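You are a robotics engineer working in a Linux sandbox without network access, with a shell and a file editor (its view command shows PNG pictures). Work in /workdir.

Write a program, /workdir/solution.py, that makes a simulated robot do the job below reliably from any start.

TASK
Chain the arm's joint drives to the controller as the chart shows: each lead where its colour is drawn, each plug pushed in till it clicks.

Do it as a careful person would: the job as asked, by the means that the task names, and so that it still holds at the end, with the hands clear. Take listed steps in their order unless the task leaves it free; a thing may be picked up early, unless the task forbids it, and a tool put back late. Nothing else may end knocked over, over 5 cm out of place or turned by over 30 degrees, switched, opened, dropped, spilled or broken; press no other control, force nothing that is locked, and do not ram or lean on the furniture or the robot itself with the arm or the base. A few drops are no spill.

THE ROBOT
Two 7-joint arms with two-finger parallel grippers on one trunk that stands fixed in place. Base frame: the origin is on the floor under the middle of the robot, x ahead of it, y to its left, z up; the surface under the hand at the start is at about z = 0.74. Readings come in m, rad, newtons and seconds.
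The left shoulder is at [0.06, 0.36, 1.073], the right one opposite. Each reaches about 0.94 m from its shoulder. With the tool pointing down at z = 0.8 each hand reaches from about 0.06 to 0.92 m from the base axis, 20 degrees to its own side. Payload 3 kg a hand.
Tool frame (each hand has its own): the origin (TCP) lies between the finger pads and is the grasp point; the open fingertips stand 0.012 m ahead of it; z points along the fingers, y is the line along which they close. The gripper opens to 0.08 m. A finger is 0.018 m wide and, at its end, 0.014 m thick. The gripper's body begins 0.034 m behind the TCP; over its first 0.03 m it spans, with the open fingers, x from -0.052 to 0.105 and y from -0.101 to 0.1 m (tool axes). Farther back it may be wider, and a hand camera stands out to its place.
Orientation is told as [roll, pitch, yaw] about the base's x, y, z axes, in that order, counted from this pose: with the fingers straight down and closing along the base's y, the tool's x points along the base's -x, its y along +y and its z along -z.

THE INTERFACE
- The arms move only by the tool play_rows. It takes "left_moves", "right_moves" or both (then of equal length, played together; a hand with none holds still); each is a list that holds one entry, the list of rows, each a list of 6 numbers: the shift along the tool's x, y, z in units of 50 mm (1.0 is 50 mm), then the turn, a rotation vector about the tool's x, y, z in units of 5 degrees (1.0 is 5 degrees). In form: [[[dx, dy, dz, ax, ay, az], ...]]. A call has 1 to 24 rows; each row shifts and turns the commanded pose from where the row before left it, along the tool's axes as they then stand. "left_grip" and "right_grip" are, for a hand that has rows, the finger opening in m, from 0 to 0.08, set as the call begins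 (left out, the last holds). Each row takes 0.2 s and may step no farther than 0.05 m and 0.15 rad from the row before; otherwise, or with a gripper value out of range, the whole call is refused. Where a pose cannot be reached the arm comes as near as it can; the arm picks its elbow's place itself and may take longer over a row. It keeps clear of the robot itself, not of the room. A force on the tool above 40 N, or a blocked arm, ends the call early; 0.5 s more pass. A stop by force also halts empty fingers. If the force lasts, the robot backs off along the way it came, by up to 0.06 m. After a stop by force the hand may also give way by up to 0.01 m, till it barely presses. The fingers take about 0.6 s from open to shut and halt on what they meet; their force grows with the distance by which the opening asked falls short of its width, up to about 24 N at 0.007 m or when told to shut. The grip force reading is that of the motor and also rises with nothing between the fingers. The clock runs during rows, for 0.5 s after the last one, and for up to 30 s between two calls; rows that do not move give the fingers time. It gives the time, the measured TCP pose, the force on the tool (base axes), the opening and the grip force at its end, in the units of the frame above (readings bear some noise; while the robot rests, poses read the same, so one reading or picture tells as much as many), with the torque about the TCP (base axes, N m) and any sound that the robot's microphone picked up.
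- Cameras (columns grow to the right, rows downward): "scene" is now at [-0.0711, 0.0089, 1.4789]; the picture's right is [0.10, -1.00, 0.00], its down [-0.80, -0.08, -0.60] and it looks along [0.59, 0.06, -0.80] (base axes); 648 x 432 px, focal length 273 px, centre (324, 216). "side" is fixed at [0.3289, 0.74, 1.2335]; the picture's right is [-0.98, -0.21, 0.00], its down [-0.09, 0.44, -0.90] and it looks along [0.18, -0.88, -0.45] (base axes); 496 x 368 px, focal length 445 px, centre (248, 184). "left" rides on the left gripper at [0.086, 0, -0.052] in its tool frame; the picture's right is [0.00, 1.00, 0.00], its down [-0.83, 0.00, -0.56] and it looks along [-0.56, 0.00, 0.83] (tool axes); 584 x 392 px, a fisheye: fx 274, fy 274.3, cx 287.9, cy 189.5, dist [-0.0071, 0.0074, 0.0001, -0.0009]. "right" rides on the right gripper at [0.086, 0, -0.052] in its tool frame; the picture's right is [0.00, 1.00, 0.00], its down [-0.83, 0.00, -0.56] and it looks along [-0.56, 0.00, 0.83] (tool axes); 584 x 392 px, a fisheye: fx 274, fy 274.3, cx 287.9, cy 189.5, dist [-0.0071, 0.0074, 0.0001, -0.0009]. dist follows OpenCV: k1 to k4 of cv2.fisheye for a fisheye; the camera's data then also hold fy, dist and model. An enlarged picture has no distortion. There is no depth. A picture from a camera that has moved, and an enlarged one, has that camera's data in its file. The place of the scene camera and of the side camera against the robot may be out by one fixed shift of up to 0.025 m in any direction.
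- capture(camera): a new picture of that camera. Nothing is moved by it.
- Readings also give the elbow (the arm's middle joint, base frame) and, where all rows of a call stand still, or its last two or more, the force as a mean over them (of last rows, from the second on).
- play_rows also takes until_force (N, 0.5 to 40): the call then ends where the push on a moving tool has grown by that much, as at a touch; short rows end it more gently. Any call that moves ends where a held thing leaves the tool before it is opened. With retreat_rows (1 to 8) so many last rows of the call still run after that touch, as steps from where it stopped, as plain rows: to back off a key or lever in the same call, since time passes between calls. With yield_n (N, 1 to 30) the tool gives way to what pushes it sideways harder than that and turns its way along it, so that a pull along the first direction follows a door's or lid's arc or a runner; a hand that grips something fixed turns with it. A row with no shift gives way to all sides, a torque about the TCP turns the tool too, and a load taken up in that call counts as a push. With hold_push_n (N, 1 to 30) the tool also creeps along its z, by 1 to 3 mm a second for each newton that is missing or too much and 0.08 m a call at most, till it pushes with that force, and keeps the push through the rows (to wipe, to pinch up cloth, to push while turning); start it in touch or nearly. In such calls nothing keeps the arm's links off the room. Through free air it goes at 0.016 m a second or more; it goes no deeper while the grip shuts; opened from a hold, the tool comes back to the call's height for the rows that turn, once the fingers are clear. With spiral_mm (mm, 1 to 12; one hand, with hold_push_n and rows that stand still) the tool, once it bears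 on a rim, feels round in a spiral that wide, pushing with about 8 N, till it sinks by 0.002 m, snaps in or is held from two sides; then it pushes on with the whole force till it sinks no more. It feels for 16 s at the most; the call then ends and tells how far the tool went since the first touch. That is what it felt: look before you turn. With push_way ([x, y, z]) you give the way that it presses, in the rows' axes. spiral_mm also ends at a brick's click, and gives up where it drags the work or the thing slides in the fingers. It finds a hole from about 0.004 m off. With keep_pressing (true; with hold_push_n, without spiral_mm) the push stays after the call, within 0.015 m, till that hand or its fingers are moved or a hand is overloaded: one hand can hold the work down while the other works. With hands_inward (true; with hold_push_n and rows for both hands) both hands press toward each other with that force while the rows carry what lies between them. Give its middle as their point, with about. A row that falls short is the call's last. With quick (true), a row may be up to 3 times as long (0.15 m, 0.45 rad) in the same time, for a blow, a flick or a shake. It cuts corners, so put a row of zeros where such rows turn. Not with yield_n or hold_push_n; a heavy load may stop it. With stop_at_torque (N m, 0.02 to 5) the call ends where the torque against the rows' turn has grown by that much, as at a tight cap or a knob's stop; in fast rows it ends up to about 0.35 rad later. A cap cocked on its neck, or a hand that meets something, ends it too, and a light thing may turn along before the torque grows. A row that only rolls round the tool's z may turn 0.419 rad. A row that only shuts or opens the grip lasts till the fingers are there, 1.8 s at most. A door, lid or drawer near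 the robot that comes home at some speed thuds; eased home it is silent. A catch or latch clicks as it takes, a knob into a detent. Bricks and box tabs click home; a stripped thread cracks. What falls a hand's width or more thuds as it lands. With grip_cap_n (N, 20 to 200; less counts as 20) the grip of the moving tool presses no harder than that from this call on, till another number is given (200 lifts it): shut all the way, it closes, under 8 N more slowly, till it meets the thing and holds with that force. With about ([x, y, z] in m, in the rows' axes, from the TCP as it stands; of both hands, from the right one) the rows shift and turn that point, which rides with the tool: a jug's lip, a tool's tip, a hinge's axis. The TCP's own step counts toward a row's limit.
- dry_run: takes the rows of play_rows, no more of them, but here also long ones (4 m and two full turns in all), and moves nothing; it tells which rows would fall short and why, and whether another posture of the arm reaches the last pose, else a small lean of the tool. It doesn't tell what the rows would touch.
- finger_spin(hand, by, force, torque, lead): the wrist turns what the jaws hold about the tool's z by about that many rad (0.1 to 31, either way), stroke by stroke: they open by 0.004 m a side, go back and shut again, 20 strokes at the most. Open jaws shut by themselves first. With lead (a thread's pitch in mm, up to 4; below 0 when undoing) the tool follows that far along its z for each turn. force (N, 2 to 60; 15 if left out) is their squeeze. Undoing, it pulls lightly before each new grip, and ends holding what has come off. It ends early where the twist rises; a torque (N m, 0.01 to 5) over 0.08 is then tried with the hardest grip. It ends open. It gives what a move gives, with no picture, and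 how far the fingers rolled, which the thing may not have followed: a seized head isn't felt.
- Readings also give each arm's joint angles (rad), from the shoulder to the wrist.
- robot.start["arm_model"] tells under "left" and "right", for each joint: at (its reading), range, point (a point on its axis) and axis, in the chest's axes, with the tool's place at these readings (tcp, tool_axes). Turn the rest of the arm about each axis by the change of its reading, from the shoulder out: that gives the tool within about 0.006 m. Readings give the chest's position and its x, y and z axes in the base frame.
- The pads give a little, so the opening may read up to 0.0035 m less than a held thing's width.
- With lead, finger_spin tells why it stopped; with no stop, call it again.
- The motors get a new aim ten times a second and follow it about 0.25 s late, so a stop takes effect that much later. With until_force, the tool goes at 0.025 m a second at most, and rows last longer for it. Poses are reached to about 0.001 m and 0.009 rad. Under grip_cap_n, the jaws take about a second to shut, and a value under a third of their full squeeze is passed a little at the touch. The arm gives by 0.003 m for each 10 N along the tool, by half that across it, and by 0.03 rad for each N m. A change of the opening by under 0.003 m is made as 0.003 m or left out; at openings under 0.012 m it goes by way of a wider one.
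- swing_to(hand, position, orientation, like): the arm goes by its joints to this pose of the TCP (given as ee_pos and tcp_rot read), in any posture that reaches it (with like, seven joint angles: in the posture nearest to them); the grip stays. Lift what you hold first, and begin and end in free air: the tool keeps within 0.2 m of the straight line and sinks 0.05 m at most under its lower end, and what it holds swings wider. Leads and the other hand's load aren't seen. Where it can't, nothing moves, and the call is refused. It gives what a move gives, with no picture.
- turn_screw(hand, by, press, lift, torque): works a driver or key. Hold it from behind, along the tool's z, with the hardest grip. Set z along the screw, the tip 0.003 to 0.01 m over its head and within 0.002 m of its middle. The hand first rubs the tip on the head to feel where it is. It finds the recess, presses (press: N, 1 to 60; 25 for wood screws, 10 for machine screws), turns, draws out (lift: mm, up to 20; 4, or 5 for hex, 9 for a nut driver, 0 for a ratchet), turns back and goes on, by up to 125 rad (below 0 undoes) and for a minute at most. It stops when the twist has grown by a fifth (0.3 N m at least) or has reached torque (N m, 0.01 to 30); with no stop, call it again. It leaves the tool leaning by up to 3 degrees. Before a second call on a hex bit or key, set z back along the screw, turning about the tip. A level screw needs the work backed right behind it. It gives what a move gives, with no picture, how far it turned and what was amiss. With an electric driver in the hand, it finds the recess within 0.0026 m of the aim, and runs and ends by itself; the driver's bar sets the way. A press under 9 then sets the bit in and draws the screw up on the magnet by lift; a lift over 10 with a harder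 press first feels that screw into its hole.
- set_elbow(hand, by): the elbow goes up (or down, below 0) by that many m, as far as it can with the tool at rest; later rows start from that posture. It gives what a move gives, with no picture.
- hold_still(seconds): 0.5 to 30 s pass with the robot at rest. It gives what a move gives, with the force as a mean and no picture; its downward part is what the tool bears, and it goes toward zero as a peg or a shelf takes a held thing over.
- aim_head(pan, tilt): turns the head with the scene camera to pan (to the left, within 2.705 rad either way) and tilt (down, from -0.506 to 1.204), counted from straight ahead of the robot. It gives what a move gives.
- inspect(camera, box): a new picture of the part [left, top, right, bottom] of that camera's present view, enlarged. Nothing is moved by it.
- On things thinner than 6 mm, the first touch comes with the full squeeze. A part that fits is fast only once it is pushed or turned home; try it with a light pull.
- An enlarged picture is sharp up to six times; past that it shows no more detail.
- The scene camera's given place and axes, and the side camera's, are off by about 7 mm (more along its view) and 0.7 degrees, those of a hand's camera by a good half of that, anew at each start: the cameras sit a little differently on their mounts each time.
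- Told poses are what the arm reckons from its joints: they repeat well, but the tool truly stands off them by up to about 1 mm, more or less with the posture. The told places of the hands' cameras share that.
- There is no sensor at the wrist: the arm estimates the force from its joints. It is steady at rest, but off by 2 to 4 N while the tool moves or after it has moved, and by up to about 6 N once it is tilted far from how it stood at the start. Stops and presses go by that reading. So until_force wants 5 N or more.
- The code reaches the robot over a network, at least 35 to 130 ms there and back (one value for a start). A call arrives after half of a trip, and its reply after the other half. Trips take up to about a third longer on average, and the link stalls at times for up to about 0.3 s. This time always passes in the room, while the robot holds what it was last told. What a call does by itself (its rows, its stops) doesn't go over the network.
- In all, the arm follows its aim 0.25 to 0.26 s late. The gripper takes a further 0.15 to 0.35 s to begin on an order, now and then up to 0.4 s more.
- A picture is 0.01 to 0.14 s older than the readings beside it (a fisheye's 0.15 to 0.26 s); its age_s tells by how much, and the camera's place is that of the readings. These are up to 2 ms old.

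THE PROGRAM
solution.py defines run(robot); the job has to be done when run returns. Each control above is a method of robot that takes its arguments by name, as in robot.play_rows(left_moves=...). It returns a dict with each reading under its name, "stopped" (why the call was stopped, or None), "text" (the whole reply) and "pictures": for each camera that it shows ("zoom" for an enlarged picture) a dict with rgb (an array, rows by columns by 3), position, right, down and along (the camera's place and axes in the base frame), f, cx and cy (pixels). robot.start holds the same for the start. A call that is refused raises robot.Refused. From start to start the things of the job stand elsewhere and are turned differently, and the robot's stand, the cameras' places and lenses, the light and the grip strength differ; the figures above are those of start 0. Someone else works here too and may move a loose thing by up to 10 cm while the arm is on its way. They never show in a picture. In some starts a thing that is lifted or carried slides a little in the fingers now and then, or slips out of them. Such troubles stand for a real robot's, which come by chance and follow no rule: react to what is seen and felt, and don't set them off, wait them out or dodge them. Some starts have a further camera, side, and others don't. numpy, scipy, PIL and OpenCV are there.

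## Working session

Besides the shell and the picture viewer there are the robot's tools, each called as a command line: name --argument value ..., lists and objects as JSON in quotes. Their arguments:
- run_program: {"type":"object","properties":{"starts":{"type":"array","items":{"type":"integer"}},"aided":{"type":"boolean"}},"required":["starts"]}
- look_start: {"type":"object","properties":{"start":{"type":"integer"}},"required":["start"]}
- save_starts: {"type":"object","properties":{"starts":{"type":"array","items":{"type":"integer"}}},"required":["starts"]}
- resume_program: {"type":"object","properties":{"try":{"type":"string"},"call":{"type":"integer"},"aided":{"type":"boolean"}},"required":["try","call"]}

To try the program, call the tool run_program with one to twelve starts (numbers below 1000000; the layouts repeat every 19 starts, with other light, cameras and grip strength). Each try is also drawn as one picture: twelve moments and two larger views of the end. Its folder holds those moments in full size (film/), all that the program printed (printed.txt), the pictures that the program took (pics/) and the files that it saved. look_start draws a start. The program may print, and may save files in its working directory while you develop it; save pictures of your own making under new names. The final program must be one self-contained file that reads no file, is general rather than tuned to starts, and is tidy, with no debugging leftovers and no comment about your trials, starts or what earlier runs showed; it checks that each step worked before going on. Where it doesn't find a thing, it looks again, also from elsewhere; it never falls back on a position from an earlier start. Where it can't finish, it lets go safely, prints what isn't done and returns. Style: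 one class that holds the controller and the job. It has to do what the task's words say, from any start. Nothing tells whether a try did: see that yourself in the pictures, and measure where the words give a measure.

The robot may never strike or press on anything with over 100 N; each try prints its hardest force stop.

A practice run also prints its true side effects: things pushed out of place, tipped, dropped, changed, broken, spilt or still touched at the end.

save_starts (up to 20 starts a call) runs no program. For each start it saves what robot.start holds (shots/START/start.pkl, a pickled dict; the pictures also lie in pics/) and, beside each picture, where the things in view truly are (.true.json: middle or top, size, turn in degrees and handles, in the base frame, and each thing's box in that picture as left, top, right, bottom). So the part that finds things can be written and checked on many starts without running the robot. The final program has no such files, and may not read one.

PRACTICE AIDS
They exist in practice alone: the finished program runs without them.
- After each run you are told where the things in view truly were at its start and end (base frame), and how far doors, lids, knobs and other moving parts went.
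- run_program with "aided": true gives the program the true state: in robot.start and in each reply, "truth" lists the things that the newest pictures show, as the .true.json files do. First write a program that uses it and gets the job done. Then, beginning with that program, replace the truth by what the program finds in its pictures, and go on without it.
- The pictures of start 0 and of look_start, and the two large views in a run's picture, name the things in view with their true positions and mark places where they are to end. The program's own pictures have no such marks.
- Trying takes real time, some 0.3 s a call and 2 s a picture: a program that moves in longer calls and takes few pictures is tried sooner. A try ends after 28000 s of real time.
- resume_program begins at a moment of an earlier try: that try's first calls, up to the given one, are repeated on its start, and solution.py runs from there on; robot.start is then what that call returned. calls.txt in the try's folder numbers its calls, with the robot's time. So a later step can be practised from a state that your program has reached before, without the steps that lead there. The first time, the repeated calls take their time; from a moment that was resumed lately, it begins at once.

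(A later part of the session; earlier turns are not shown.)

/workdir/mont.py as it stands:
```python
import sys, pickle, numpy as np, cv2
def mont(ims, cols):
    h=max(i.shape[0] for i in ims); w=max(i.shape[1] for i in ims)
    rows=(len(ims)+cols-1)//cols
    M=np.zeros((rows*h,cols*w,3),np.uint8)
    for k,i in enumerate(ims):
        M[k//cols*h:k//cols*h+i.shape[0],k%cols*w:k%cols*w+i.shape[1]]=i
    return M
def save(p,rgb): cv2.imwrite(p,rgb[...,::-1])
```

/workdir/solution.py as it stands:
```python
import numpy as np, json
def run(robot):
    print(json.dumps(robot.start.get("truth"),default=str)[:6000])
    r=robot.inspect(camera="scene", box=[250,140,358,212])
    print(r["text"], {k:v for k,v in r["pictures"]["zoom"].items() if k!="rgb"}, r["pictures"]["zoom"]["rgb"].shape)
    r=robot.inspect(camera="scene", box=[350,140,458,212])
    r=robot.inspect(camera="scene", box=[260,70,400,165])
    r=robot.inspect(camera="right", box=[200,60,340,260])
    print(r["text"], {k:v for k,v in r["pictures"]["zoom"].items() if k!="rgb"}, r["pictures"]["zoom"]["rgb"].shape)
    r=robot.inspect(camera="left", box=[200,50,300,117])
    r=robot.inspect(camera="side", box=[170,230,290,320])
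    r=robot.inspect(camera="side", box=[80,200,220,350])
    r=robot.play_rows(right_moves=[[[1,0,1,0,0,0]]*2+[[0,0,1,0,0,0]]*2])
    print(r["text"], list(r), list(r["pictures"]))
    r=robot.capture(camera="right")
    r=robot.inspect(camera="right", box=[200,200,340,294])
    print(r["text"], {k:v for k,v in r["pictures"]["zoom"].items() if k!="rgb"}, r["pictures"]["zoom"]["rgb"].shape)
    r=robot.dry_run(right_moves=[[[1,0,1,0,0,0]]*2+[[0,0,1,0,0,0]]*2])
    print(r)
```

View /workdir/view/m1.png

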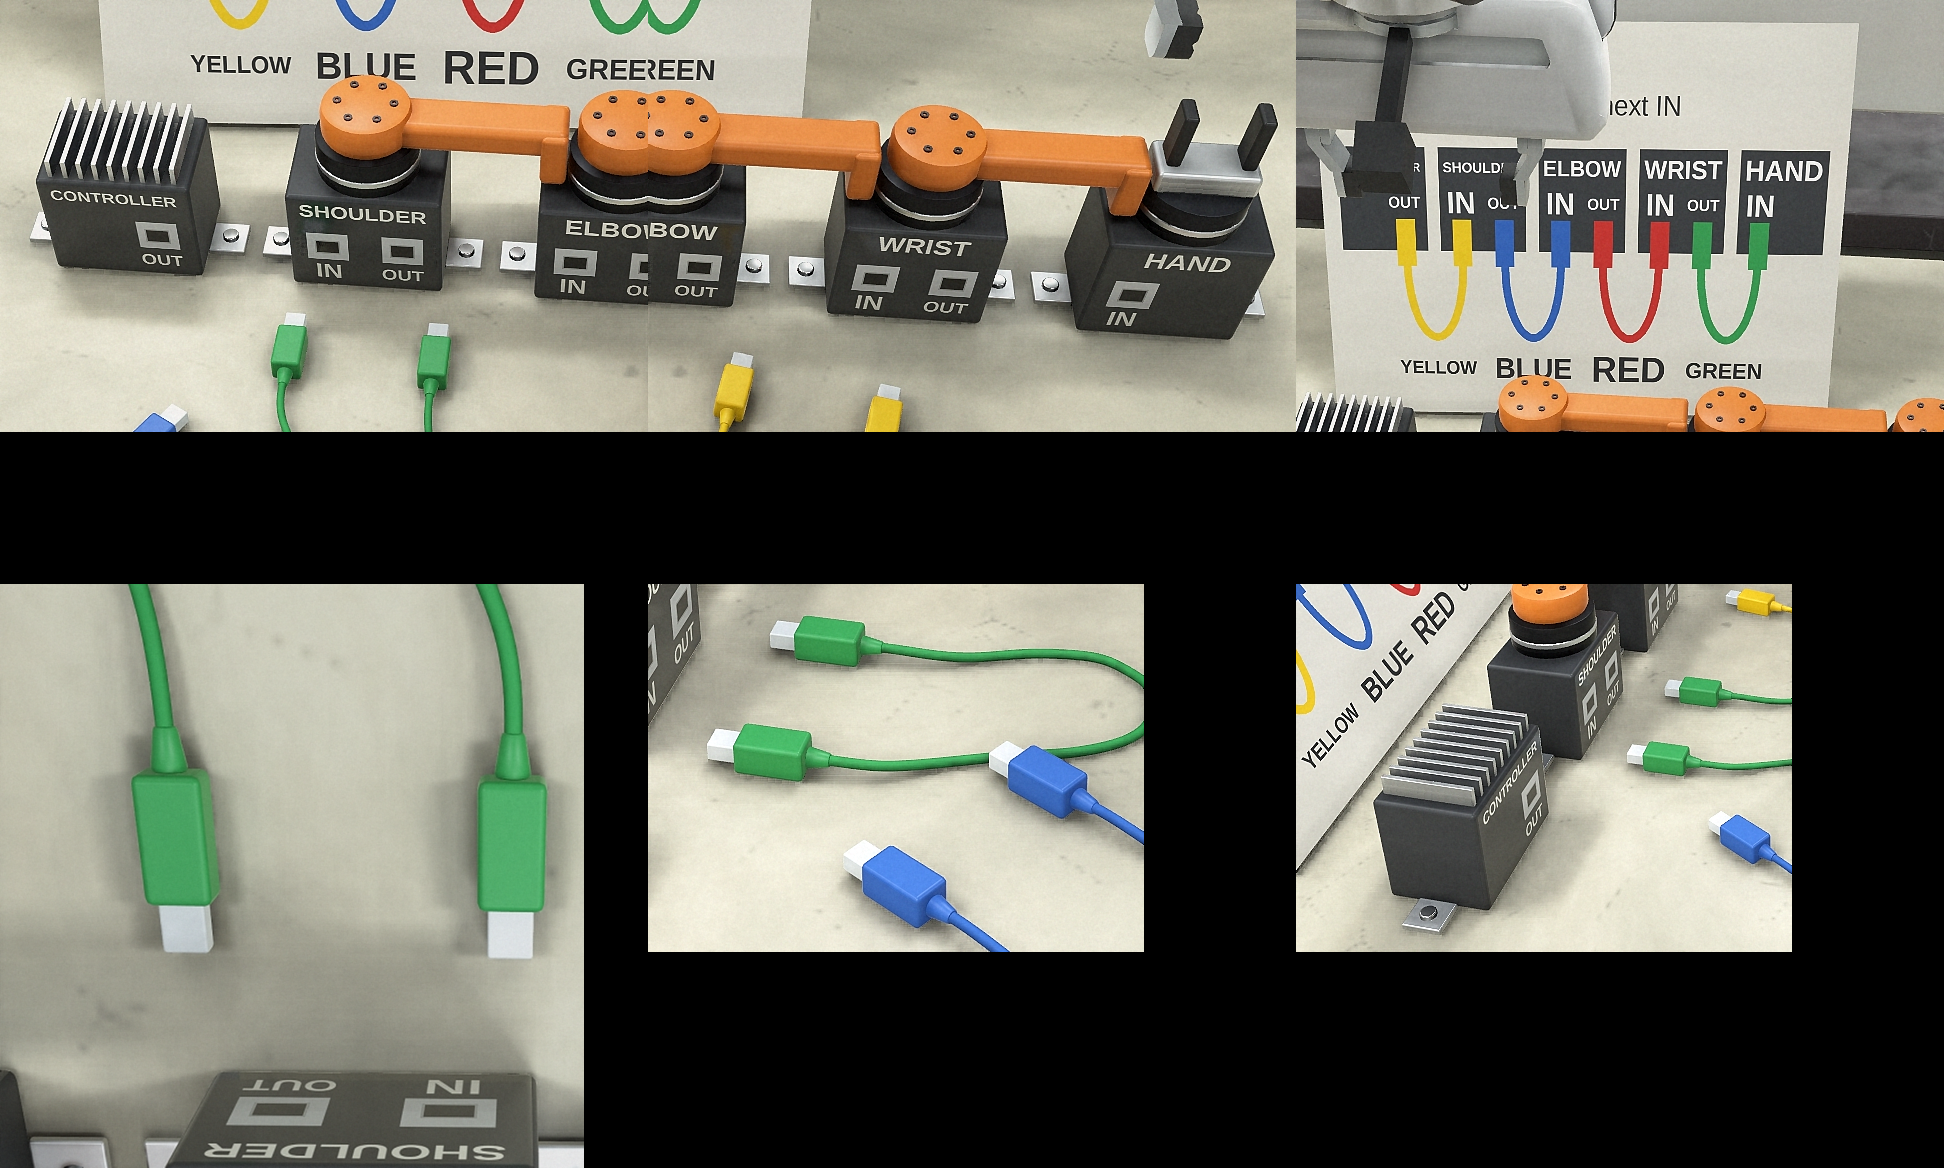

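View /workdir/runs/002_start0/pics/004_zoom.png

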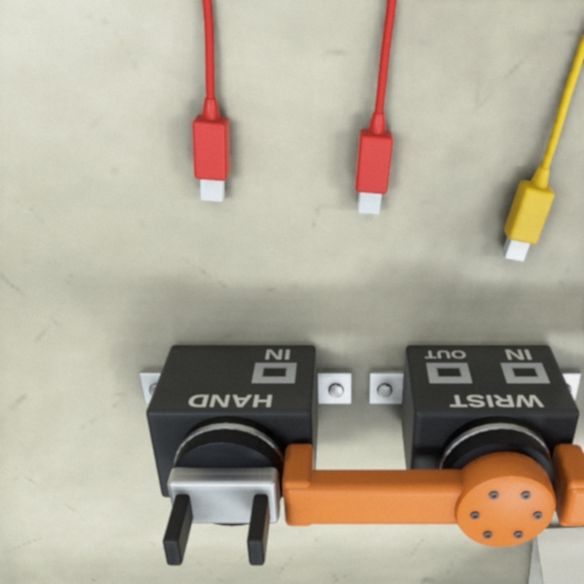

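```bash
cd /workdir && cat > lib0.py <<'E'
import numpy as np, json, time, pickle
from scipy.spatial.transform import Rotation as Rot
R0=np.diag([-1.,1,-1])
def rot(rpy): return Rot.from_euler("xyz",rpy).as_matrix()@R0
def ori(yaw=0,tilt=0,roll=0,flip=False):
    # tilt>0: fingers lean forward
    R=Rot.from_euler("z",yaw,degrees=True).as_matrix()@Rot.from_euler("x",roll,degrees=True).as_matrix()@Rot.from_euler("y",-tilt,degrees=True).as_matrix()
    if flip: R=R@Rot.from_euler("z",180,degrees=True).as_matrix()
    return R@R0
class B:
    def __init__(s,robot):
        s.robot=robot; s.r=robot.start; s.log=[]
    def pose(s,h): return np.array(s.r[h+"_ee_pos"]),rot(s.r[h+"_tcp_rot"])
    def rows(s,p0,R0_,p1,R1,step=0.04,turn=0.13):
        rv=Rot.from_matrix(R0_.T@R1).as_rotvec()
        n=max(1,int(np.ceil(max(np.linalg.norm(p1-p0)/step,np.linalg.norm(rv)/turn))))
        out=[];R=R0_
        for i in range(n):
            out.append(list(R.T@(p1-p0)/n/0.05)+list(rv/n/np.radians(5)))
            R=R@Rot.from_rotvec(rv/n).as_matrix()
        return [[float(v) for v in r] for r in out]
    def move(s,h,p,R=None,grip=None,step=0.04,turn=0.13,**kw):
        p0,Rc=s.pose(h)
        if R is None: R=Rc
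        rows=s.rows(p0,Rc,np.array(p,float),R,step,turn)
        while rows:
            a={h+"_moves":[rows[:24]]}; rows=rows[24:]
            if grip is not None: a[h+"_grip"]=grip
            t=time.time()
            s.r=s.robot.play_rows(**a,**kw)
            if s.r["stopped"]: print("STOP",s.r["stopped"]); break
        p1,R1=s.pose(h)
        print("move",h,np.round(p,4),"err",np.round((p1-p)*1000,1),np.round(np.degrees(Rot.from_matrix(R1@R.T).as_rotvec()),2),"F",s.r[h+"_wrist_force"],"w",s.r[h+"_grip_width"],"t",s.r["clock"],"real %.1f"%(time.time()-t))
        return s.r
    def zoom(s,cam,box,tag=""):
        t=time.time()
        r=s.robot.inspect(camera=cam,box=[int(b) for b in box])
        z=r["pictures"]["zoom"]
        s.log.append(dict(tag=tag,cam=cam,box=box,pic=z,read={k:v for k,v in s.r.items() if k not in("pictures",)}))
        print("zoom",tag,cam,box,z["rgb"].shape,z["f"],z["cx"],z["cy"],"real %.1f"%(time.time()-t))
        return z
    def dump(s): pickle.dump(s.log,open("log.pkl","wb"))
E
cat lib0.py > solution.py; cat >> solution.py <<'E'
def run(robot):
    b=B(robot)
    b.move("left",[0.45,0.45,1.05],ori())
    r=b.move("right",[0.52,-0.17,0.93],ori())
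    print(r["text"], list(r), list(r["pictures"]))
    b.zoom("right",[92,0,484,392],"a")
    b.zoom("side",[150,40,400,225],"s")
    b.move("right",[0.52,0.0,0.90],ori(0,20))
    b.zoom("right",[92,0,484,392],"b")
    b.zoom("side",[100,20,400,245],"s")
    b.move("right",[0.52,0.1,0.88],ori(0,0))
    b.zoom("right",[92,0,484,392],"b")
    b.zoom("side",[50,0,400,260],"s")
    b.move("right",[0.45,0.1,0.88],ori(-90,0),grip=0.02)
    b.zoom("side",[50,0,400,260],"s")
    b.move("right",[0.45,0.1,0.88],ori(-170,0))
    b.zoom("side",[50,0,400,260],"s")
    b.move("right",[0.45,0.1,0.88],ori(0,30,flip=True))
    b.zoom("side",[50,0,400,260],"s")
    b.zoom("right",[92,0,484,392],"b")
    print(b.r["text"])
    r=robot.dry_run(right_moves=[[[1,0,0,0,0,0]]*2+[[0,0,1,0,0,0]]*2])
    print(r)
    b.dump()
E
```

```text
(no output)
```

run_program --starts '[0]'

```text
start 0: the program ran to its end; ended at 15 s after 18 calls; force stops 0; side effects: none; picture: runs/003_start0/film.png
truly, at the start (base frame, m): network lead middle [0.438, -0.098, 0.743]; network plug middle [0.541, -0.075, 0.747], turned -101.0 degrees; network plug middle [0.524, -0.158, 0.747], turned -101.0 degrees; network lead middle [0.373, 0.232, 0.743]; network plug middle [0.478, 0.22, 0.747], turned -120.0 degrees; network plug middle [0.436, 0.147, 0.747], turned -120.0 degrees; network lead middle [0.397, -0.277, 0.743]; network plug middle [0.497, -0.242, 0.747], turned -95.0 degrees; network plug middle [0.49, -0.326, 0.747], turned -95.0 degrees; network lead middle [0.457, 0.094, 0.743]; network plug middle [0.551, 0.153, 0.747], turned -91.0 degrees; network plug middle [0.55, 0.069, 0.747], turned -90.0 degrees; wiring chart middle [0.848, 0.098, 0.873], turned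 -86.0 degrees
truly, at the end (base frame, m): network lead middle [0.438, -0.098, 0.743]; network plug middle [0.541, -0.075, 0.747], turned -101.0 degrees; network plug middle [0.524, -0.158, 0.747], turned -101.0 degrees; network lead middle [0.373, 0.232, 0.743]; network plug middle [0.478, 0.22, 0.747], turned -120.0 degrees; network plug middle [0.436, 0.147, 0.747], turned -120.0 degrees; network lead middle [0.397, -0.277, 0.743]; network plug middle [0.497, -0.242, 0.747], turned -95.0 degrees; network plug middle [0.49, -0.326, 0.747], turned -95.0 degrees; network lead middle [0.457, 0.094, 0.743]; network plug middle [0.551, 0.153, 0.747], turned -91.0 degrees; network plug middle [0.55, 0.069, 0.747], turned -90.0 degrees; wiring chart middle [0.848, 0.098, 0.873], turned -86.0 degrees
 right [0.52 0.   0.9 ] err [-0.5 -0.3  0.1] [ 0.16 -0.11  0.17] F [1.5, 0.8, -0.4] w 0.0802 t 5.8 real 0.7
zoom b right [92, 0, 484, 392] (584, 584, 3) 253.0 291.6 276.5 real 0.8
zoom s side [100, 20, 400, 245] (368, 496, 3) 727.1 244.7 268.2 real 0.3
move right [0.52 0.1  0.88] err [ 1.2 -1.4  0.6] [-0.11 -0.    0.06] F [0.3, 0.9, 0.2] w 0.0802 t 7.8 real 0.8
zoom b right [92, 0, 484, 392] (584, 584, 3) 253.0 291.6 276.5 real 0.9
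zoom s side [50, 0, 400, 260] (368, 496, 3) 629.2 280.6 260.4 real 0.5
move right [0.45 0.1  0.88] err [0.1 0.8 0. ] [ 0.29 -0.   -0.18] F [1.2, 0.5, -0.6] w 0.0201 t 12.1 real 1.6
zoom s side [50, 0, 400, 260] (368, 496, 3) 629.2 280.6 260.4 real 0.5
move right [0.45 0.1  0.88] err [ 0.2 -0.8 -0.4] [ 1.200e-01 -5.000e-02  5.839e+01] F [0.6, 1.0, 0.8] w 0.0201 t 14.2 real 0.9
zoom s side [50, 0, 400, 260] (368, 496, 3) 629.2 280.6 260.4 real 0.4
move right [0.45 0.1  0.88] err [ 0.5 -1.2 -0.5] [-17.59  26.37  66.7 ] F [0.6, 0.9, 0.7] w 0.0201 t 15.0 real 0.4
zoom s side [50, 0, 400, 260] (368, 496, 3) 629.2 280.6 260.4 real 0.4
zoom b right [92, 0, 484, 392] (584, 584, 3) 253.0 291.6 276.5 real 0.8
clock: 15.0
left_ee_pos: [0.4499, 0.4502, 1.0498]
left_tcp_rot: [0.0, 0.0, 0.0]
left_wrist_force: [0.0, -1.1, -0.8]
left_moment: [0.2, 0.0, 0.09]
left_grip_width: 0.0802
left_finger_force: 0.0
left_joint angles: [0.031, -0.44, -0.248, 2.566, -0.124, 1.007, -0.127]
left_elbow: [-0.001, 0.3821, 1.393]
right_ee_pos: [0.4505, 0.0988, 0.8795]
right_tcp_rot: [-0.004, 0.002, -1.95]
right_wrist_force: [0.6, 0.9, 0.7]
right_moment: [-0.17, 0.03, -0.19]
right_grip_width: 0.0201
right_finger_force: 0.1
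right_joint angles: [2.025, 1.723, -1.686, 1.916, 1.679, 1.731, 2.075]
right_elbow: [-0.004, -0.042, 1.0349]
right hand out of reach, approached as far as the arm can: row 1 (row 1: joint 2, 7 at its end (1 is at the shoulder); short by 0.001 m and 0.122 rad)
right joints allow a turn about the tool's z of: [0.0, -5.585]
chest position: [-0.0001, -0.0001, 1.0731]
chest axes: [[1.0, 0.0, 0.0], [0.0, 1.0, 0.0], [0.0, 0.0, 1.0]]
head pan, tilt: [0.096, 0.934]
{'stopped': None, 'text': 'right hand would fall short: row 1, 2 (row 1: joint 2, 7 at its end (1 is at the shoulder); short by 0.042 m and 0.017 rad; another posture of the arm reaches the last pose)', 'right hand would fall short': 'row 1, 2 (row 1: joint 2, 7 at its end (1 is at the shoulder); short by 0.042 m and 0.017 rad; another posture of the arm reaches the last pose)', 'pictures': {}}
```

```bash
cd /workdir && cat runs/003_start0/printed.txt | head -50; ls runs/003_start0 runs/003_start0/pics; python3 - <<'E'
from mont import *
L=pickle.load(open('runs/003_start0/log.pkl','rb'))
save('view/m1.png',mont([l['pic']['rgb'] for l in L if l['cam']=='side'],3))
save('view/m2.png',mont([l['pic']['rgb'] for l in L if l['cam']!='side'][:3],3))
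E
```

```text
move left [0.45 0.45 1.05] err [-0.5  0.1 -0.4] [-0.06  0.   -0.11] F [2.1, -0.5, -0.1] w 0.0802 t 2.4 real 1.0
move right [ 0.52 -0.17  0.93] err [0.2 0.9 0.3] [-0.11  0.    0.  ] F [0.2, 0.6, 0.2] w 0.0802 t 4.0 real 0.7
clock: 4.0
left_ee_pos: [0.4495, 0.4502, 1.05]
left_tcp_rot: [0.0, 0.0, 0.0]
left_wrist_force: [1.8, 0.4, 0.1]
left_moment: [-0.01, 0.29, 0.17]
left_grip_width: 0.0802
left_finger_force: 0.1
left_joint angles: [0.031, -0.44, -0.246, 2.567, -0.124, 1.005, -0.127]
left_elbow: [-0.002, 0.3819, 1.3931]
right_ee_pos: [0.5202, -0.1691, 0.9303]
right_tcp_rot: [-0.002, 0.0, 0.0]
right_wrist_force: [0.2, 0.6, 0.2]
right_moment: [-0.22, 0.08, -0.04]
right_grip_width: 0.0802
right_finger_force: 0.1
right_joint angles: [0.176, 0.07, 0.215, 2.388, -0.024, 0.686, 0.412]
right_elbow: [0.1581, -0.3249, 1.3829]
right joints allow a turn about the tool's z of: [1.571, -4.014]
chest position: [-0.0004, -0.0001, 1.0731]
chest axes: [[1.0, 0.0, 0.0003], [0.0, 1.0, 0.0], [-0.0003, 0.0, 1.0]]
head pan, tilt: [0.096, 0.934] ['stopped', 'text', 'clock', 'left_ee_pos', 'left_tcp_rot', 'left_wrist_force', 'left_moment', 'left_grip_width', 'left_finger_force', 'left_joint angles', 'left_elbow', 'right_ee_pos', 'right_tcp_rot', 'right_wrist_force', 'right_moment', 'right_grip_width', 'right_finger_force', 'right_joint angles', 'right_elbow', "right joints allow a turn about the tool's z of", 'chest position', 'chest axes', 'head pan, tilt', 'pictures'] []
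zoom a right [92, 0, 484, 392] (584, 584, 3) 253.0 291.6 276.5 real 0.8
zoom s side [150, 40, 400, 225] (368, 496, 3) 882.0 194.4 286.2 real 0.4
move right [0.52 0.   0.9 ] err [-0.5 -0.3  0.1] [ 0.16 -0.11  0.17] F [1.5, 0.8, -0.4] w 0.0802 t 5.8 real 0.7
zoom b right [92, 0, 484, 392] (584, 584, 3) 253.0 291.6 276.5 real 0.8
zoom s side [100, 20, 400, 245] (368, 496, 3) 727.1 244.7 268.2 real 0.3
move right [0.52 0.1  0.88] err [ 1.2 -1.4  0.6] [-0.11 -0.    0.06] F [0.3, 0.9, 0.2] w 0.0802 t 7.8 real 0.8
zoom b right [92, 0, 484, 392] (584, 584, 3) 253.0 291.6 276.5 real 0.9
zoom s side [50, 0, 400, 260] (368, 496, 3) 629.2 280.6 260.4 real 0.5
move right [0.45 0.1  0.88] err [0.1 0.8 0. ] [ 0.29 -0.   -0.18] F [1.2, 0.5, -0.6] w 0.0201 t 12.1 real 1.6
zoom s side [50, 0, 400, 260] (368, 496, 3) 629.2 280.6 260.4 real 0.5
move right [0.45 0.1  0.88] err [ 0.2 -0.8 -0.4] [ 1.200e-01 -5.000e-02  5.839e+01] F [0.6, 1.0, 0.8] w 0.0201 t 14.2 real 0.9
zoom s side [50, 0, 400, 260] (368, 496, 3) 629.2 280.6 260.4 real 0.4
move right [0.45 0.1  0.88] err [ 0.5 -1.2 -0.5] [-17.59  26.37  66.7 ] F [0.6, 0.9, 0.7] w 0.0201 t 15.0 real 0.4
zoom s side [50, 0, 400, 260] (368, 496, 3) 629.2 280.6 260.4 real 0.4
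zoom b right [92, 0, 484, 392] (584, 584, 3) 253.0 291.6 276.5 real 0.8
clock: 15.0
left_ee_pos: [0.4499, 0.4502, 1.0498]
left_tcp_rot: [0.0, 0.0, 0.0]
left_wrist_force: [0.0, -1.1, -0.8]
left_moment: [0.2, 0.0, 0.09]
left_grip_width: 0.0802
left_finger_force: 0.0
left_joint angles: [0.031, -0.44, -0.248, 2.566, -0.124, 1.007, -0.127]
left_elbow: [-0.001, 0.3821, 1.393]
right_ee_pos: [0.4505, 0.0988, 0.8795]
right_tcp_rot: [-0.004, 0.002, -1.95]
right_wrist_force: [0.6, 0.9, 0.7]
runs/003_start0:
calls.txt
film
film.png
log.pkl
pics
printed.txt
solution.py

runs/003_start0/pics:
000_left.json
000_left.png
000_right.json
000_right.png
000_scene.json
000_scene.png
000_side.json
000_side.png
003_zoom.json
003_zoom.png
004_zoom.json
004_zoom.png
007_zoom.json
007_zoom.png
008_zoom.json
008_zoom.png
010_zoom.json
010_zoom.png
011_zoom.json
011_zoom.png
014_zoom.json
014_zoom.png
016_zoom.json
016_zoom.png
018_zoom.json
018_zoom.png
019_zoom.json
019_zoom.png
```

View /workdir/view/m1.png

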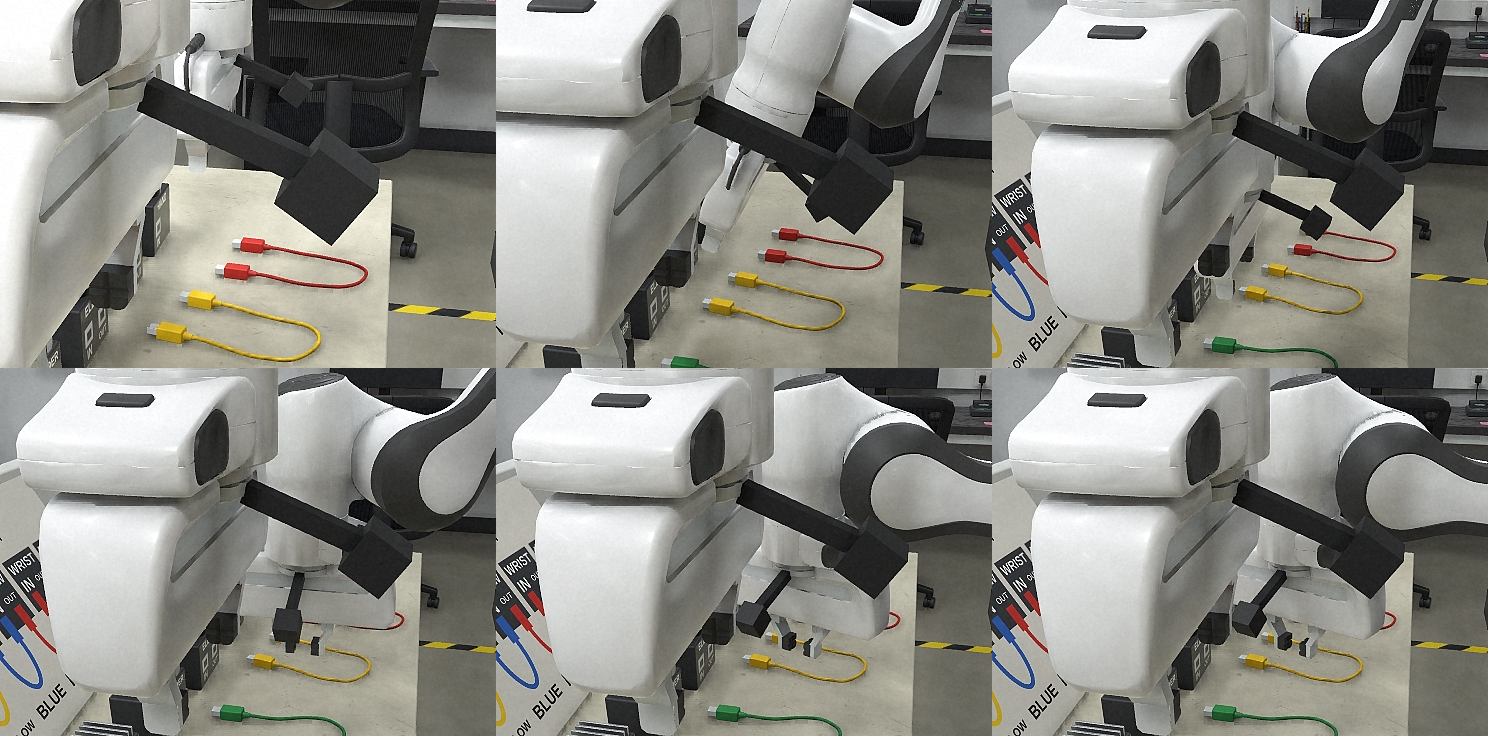

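View /workdir/view/m2.png

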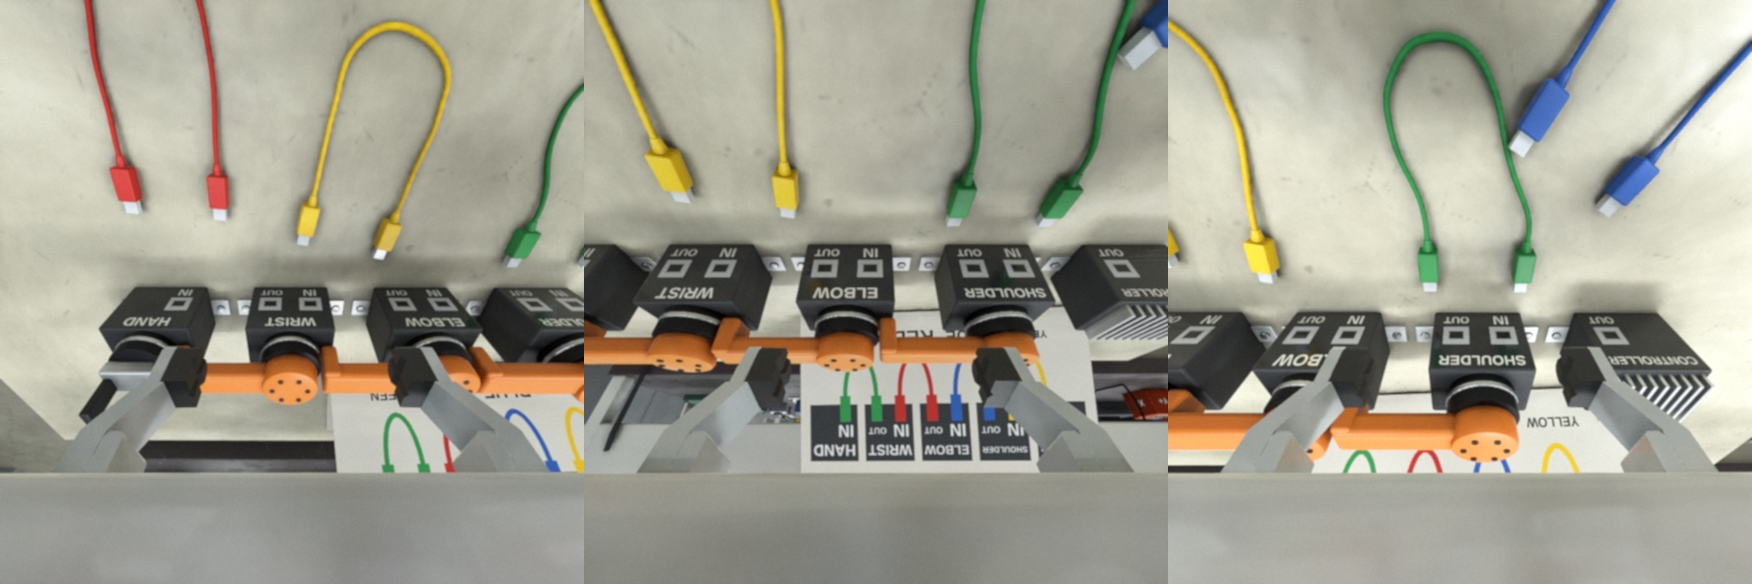

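```bash
cd /workdir && cat lib0.py > solution.py; cat >> solution.py <<'E'
def run(robot):
    b=B(robot)
    b.move("left",[0.30,0.55,1.15],ori())
    for y in (-0.24,-0.12,0.0,0.12,0.24):
        b.move("right",[0.55,y,0.83],ori(0,15))
        b.zoom("right",[208,130,368,290],"a")
    for p,o in (([0.55,0.12,0.88],ori(0,0)),([0.55,0.17,0.85],ori(-25,10)),([0.55,0.07,0.85],ori(25,10)),([0.58,0.12,0.81],ori(0,20)),([0.50,0.12,0.85],ori(0,10,15)),([0.50,0.12,0.85],ori(0,10,-15))):
        b.move("right",p,o)
        b.zoom("right",[188,110,388,310],"a")
    b.move("right",[0.55,0.153,0.83],ori(0,0))
    b.zoom("right",[238,130,338,230],"p")
    b.move("right",[0.45,0.25,0.95],ori(0,0))
    b.zoom("side",[100,0,300,150],"s")
    b.move("right",[0.40,0.35,1.05],ori(0,0,60),grip=0.0)
    b.zoom("side",[50,0,400,260],"s")
    b.zoom("right",[238,250,338,350],"f")
    b.move("right",[0.40,0.35,1.05],ori(0,0,60),grip=0.03)
    b.zoom("right",[218,250,358,390],"f")
    b.dump()
E
```

```text
(no output)
```

run_program --starts '[0]'

```text
start 0: the program ran to its end; ended at 29 s after 32 calls; force stops 0; side effects: none; picture: runs/004_start0/film.png
truly, at the start (base frame, m): network lead middle [0.438, -0.098, 0.743]; network plug middle [0.541, -0.075, 0.747], turned -101.0 degrees; network plug middle [0.524, -0.158, 0.747], turned -101.0 degrees; network lead middle [0.373, 0.232, 0.743]; network plug middle [0.478, 0.22, 0.747], turned -120.0 degrees; network plug middle [0.436, 0.147, 0.747], turned -120.0 degrees; network lead middle [0.397, -0.277, 0.743]; network plug middle [0.497, -0.242, 0.747], turned -95.0 degrees; network plug middle [0.49, -0.326, 0.747], turned -95.0 degrees; network lead middle [0.457, 0.094, 0.743]; network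 plug middle [0.551, 0.153, 0.747], turned -91.0 degrees; network plug middle [0.55, 0.069, 0.747], turned -90.0 degrees; wiring chart middle [0.848, 0.098, 0.873], turned -86.0 degrees
truly, at the end (base frame, m): network lead middle [0.438, -0.098, 0.743]; network plug middle [0.541, -0.075, 0.747], turned -101.0 degrees; network plug middle [0.524, -0.158, 0.747], turned -101.0 degrees; network lead middle [0.373, 0.232, 0.743]; network plug middle [0.478, 0.22, 0.747], turned -120.0 degrees; network plug middle [0.436, 0.147, 0.747], turned -120.0 degrees; network lead middle [0.397, -0.277, 0.743]; network plug middle [0.497, -0.242, 0.747], turned -95.0 degrees; network plug middle [0.49, -0.326, 0.747], turned -95.0 degrees; network lead middle [0.457, 0.094, 0.743]; network plug middle [0.551, 0.153, 0.747], turned -91.0 degrees; network plug middle [0.55, 0.069, 0.747], turned -90.0 degrees
e right [0.55 0.   0.83] err [-0.6 -0.6 -0.5] [ 0.   -0.01  0.  ] F [0.0, 0.4, 0.3] w 0.0802 t 9.3 real 0.8
zoom a right [208, 130, 368, 290] (584, 584, 3) 924.1 291.4 213.6 real 0.8
move right [0.55 0.12 0.83] err [ 0.4 -0.6  1.2] [-0.06 -0.01 -0.13] F [0.2, 0.1, -0.2] w 0.0802 t 10.7 real 0.6
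zoom a right [208, 130, 368, 290] (584, 584, 3) 924.1 291.4 213.6 real 0.8
move right [0.55 0.24 0.83] err [-0.2 -0.7 -0.5] [-0.06 -0.01 -0.13] F [1.8, -0.5, 0.4] w 0.0802 t 12.2 real 0.6
zoom a right [208, 130, 368, 290] (584, 584, 3) 924.1 291.4 213.6 real 0.9
move right [0.55 0.12 0.88] err [0.2 0.5 0.2] [ 0.52 -0.23  0.29] F [1.3, 1.4, -0.1] w 0.0802 t 13.6 real 0.6
zoom a right [188, 110, 388, 310] (584, 584, 3) 709.8 291.5 227.2 real 0.9
move right [0.55 0.17 0.85] err [ 0.2  0.2 -1.6] [-0.19 -0.   -0.01] F [0.4, -0.4, 0.5] w 0.0802 t 15.8 real 0.9
zoom a right [188, 110, 388, 310] (584, 584, 3) 709.8 291.5 227.2 real 1.0
move right [0.55 0.07 0.85] err [ 0.2 -0.1  0.8] [-0.19  0.14  0.08] F [1.6, 0.6, 0.0] w 0.0802 t 18.0 real 0.9
zoom a right [188, 110, 388, 310] (584, 584, 3) 709.8 291.5 227.2 real 1.0
move right [0.58 0.12 0.81] err [-0.2  0.   0.5] [-0.11 -0.11 -0.04] F [1.6, 0.1, -0.8] w 0.0802 t 19.4 real 0.6
zoom a right [188, 110, 388, 310] (584, 584, 3) 709.8 291.5 227.2 real 1.0
move right [0.5  0.12 0.85] err [0.3 0.4 0.4] [-0.04 -0.03  0.09] F [2.4, 0.1, -0.9] w 0.0802 t 20.9 real 0.6
zoom a right [188, 110, 388, 310] (584, 584, 3) 709.8 291.5 227.2 real 1.0
move right [0.5  0.12 0.85] err [-0.5 -1.1 -0.6] [-0.09  0.26 -0.1 ] F [1.1, 0.6, -0.1] w 0.0802 t 22.5 real 0.7
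zoom a right [188, 110, 388, 310] (584, 584, 3) 709.8 291.5 227.2 real 1.1
move right [0.55  0.153 0.83 ] err [-0.8  1.5 -0.1] [ 0.11 -0.23 -0.11] F [0.2, 0.8, 1.2] w 0.0802 t 23.7 real 0.6
zoom p right [238, 130, 338, 230] (584, 584, 3) 1556.1 291.4 348.3 real 1.0
move right [0.45 0.25 0.95] err [ 1.6 -1.4  0.2] [ 0.11  0.11 -0.17] F [1.8, -0.5, -0.9] w 0.0802 t 25.4 real 0.7
zoom s side [100, 0, 300, 150] (368, 496, 3) 1090.7 365.8 451.4 real 0.5
move right [0.4  0.35 1.05] err [-0.7 -0.7  1.2] [ 0.1  -0.23  0.17] F [1.2, 0.3, -0.9] w 0.0 t 27.8 real 1.0
zoom s side [50, 0, 400, 260] (368, 496, 3) 629.2 280.6 260.4 real 0.4
zoom f right [238, 250, 338, 350] (584, 584, 3) 1302.6 291.2 -292.5 real 0.7
move right [0.4  0.35 1.05] err [ 0.3  1.  -0.7] [0.1  0.4  0.29] F [1.9, 1.3, -0.1] w 0.03 t 29.2 real 0.5
zoom f right [218, 250, 358, 390] (584, 584, 3) 832.3 291.4 -186.9 real 0.9
```

```bash
cd /workdir && python3 - <<'E'
from mont import *
L=pickle.load(open('runs/004_start0/log.pkl','rb'))
I=[l['pic']['rgb'] for l in L]
save('view/m1.png',mont(I[:6],3))
save('view/m2.png',mont(I[6:12],3))
save('view/m3.png',mont(I[12:],2))
E
```

```text
(no output)
```

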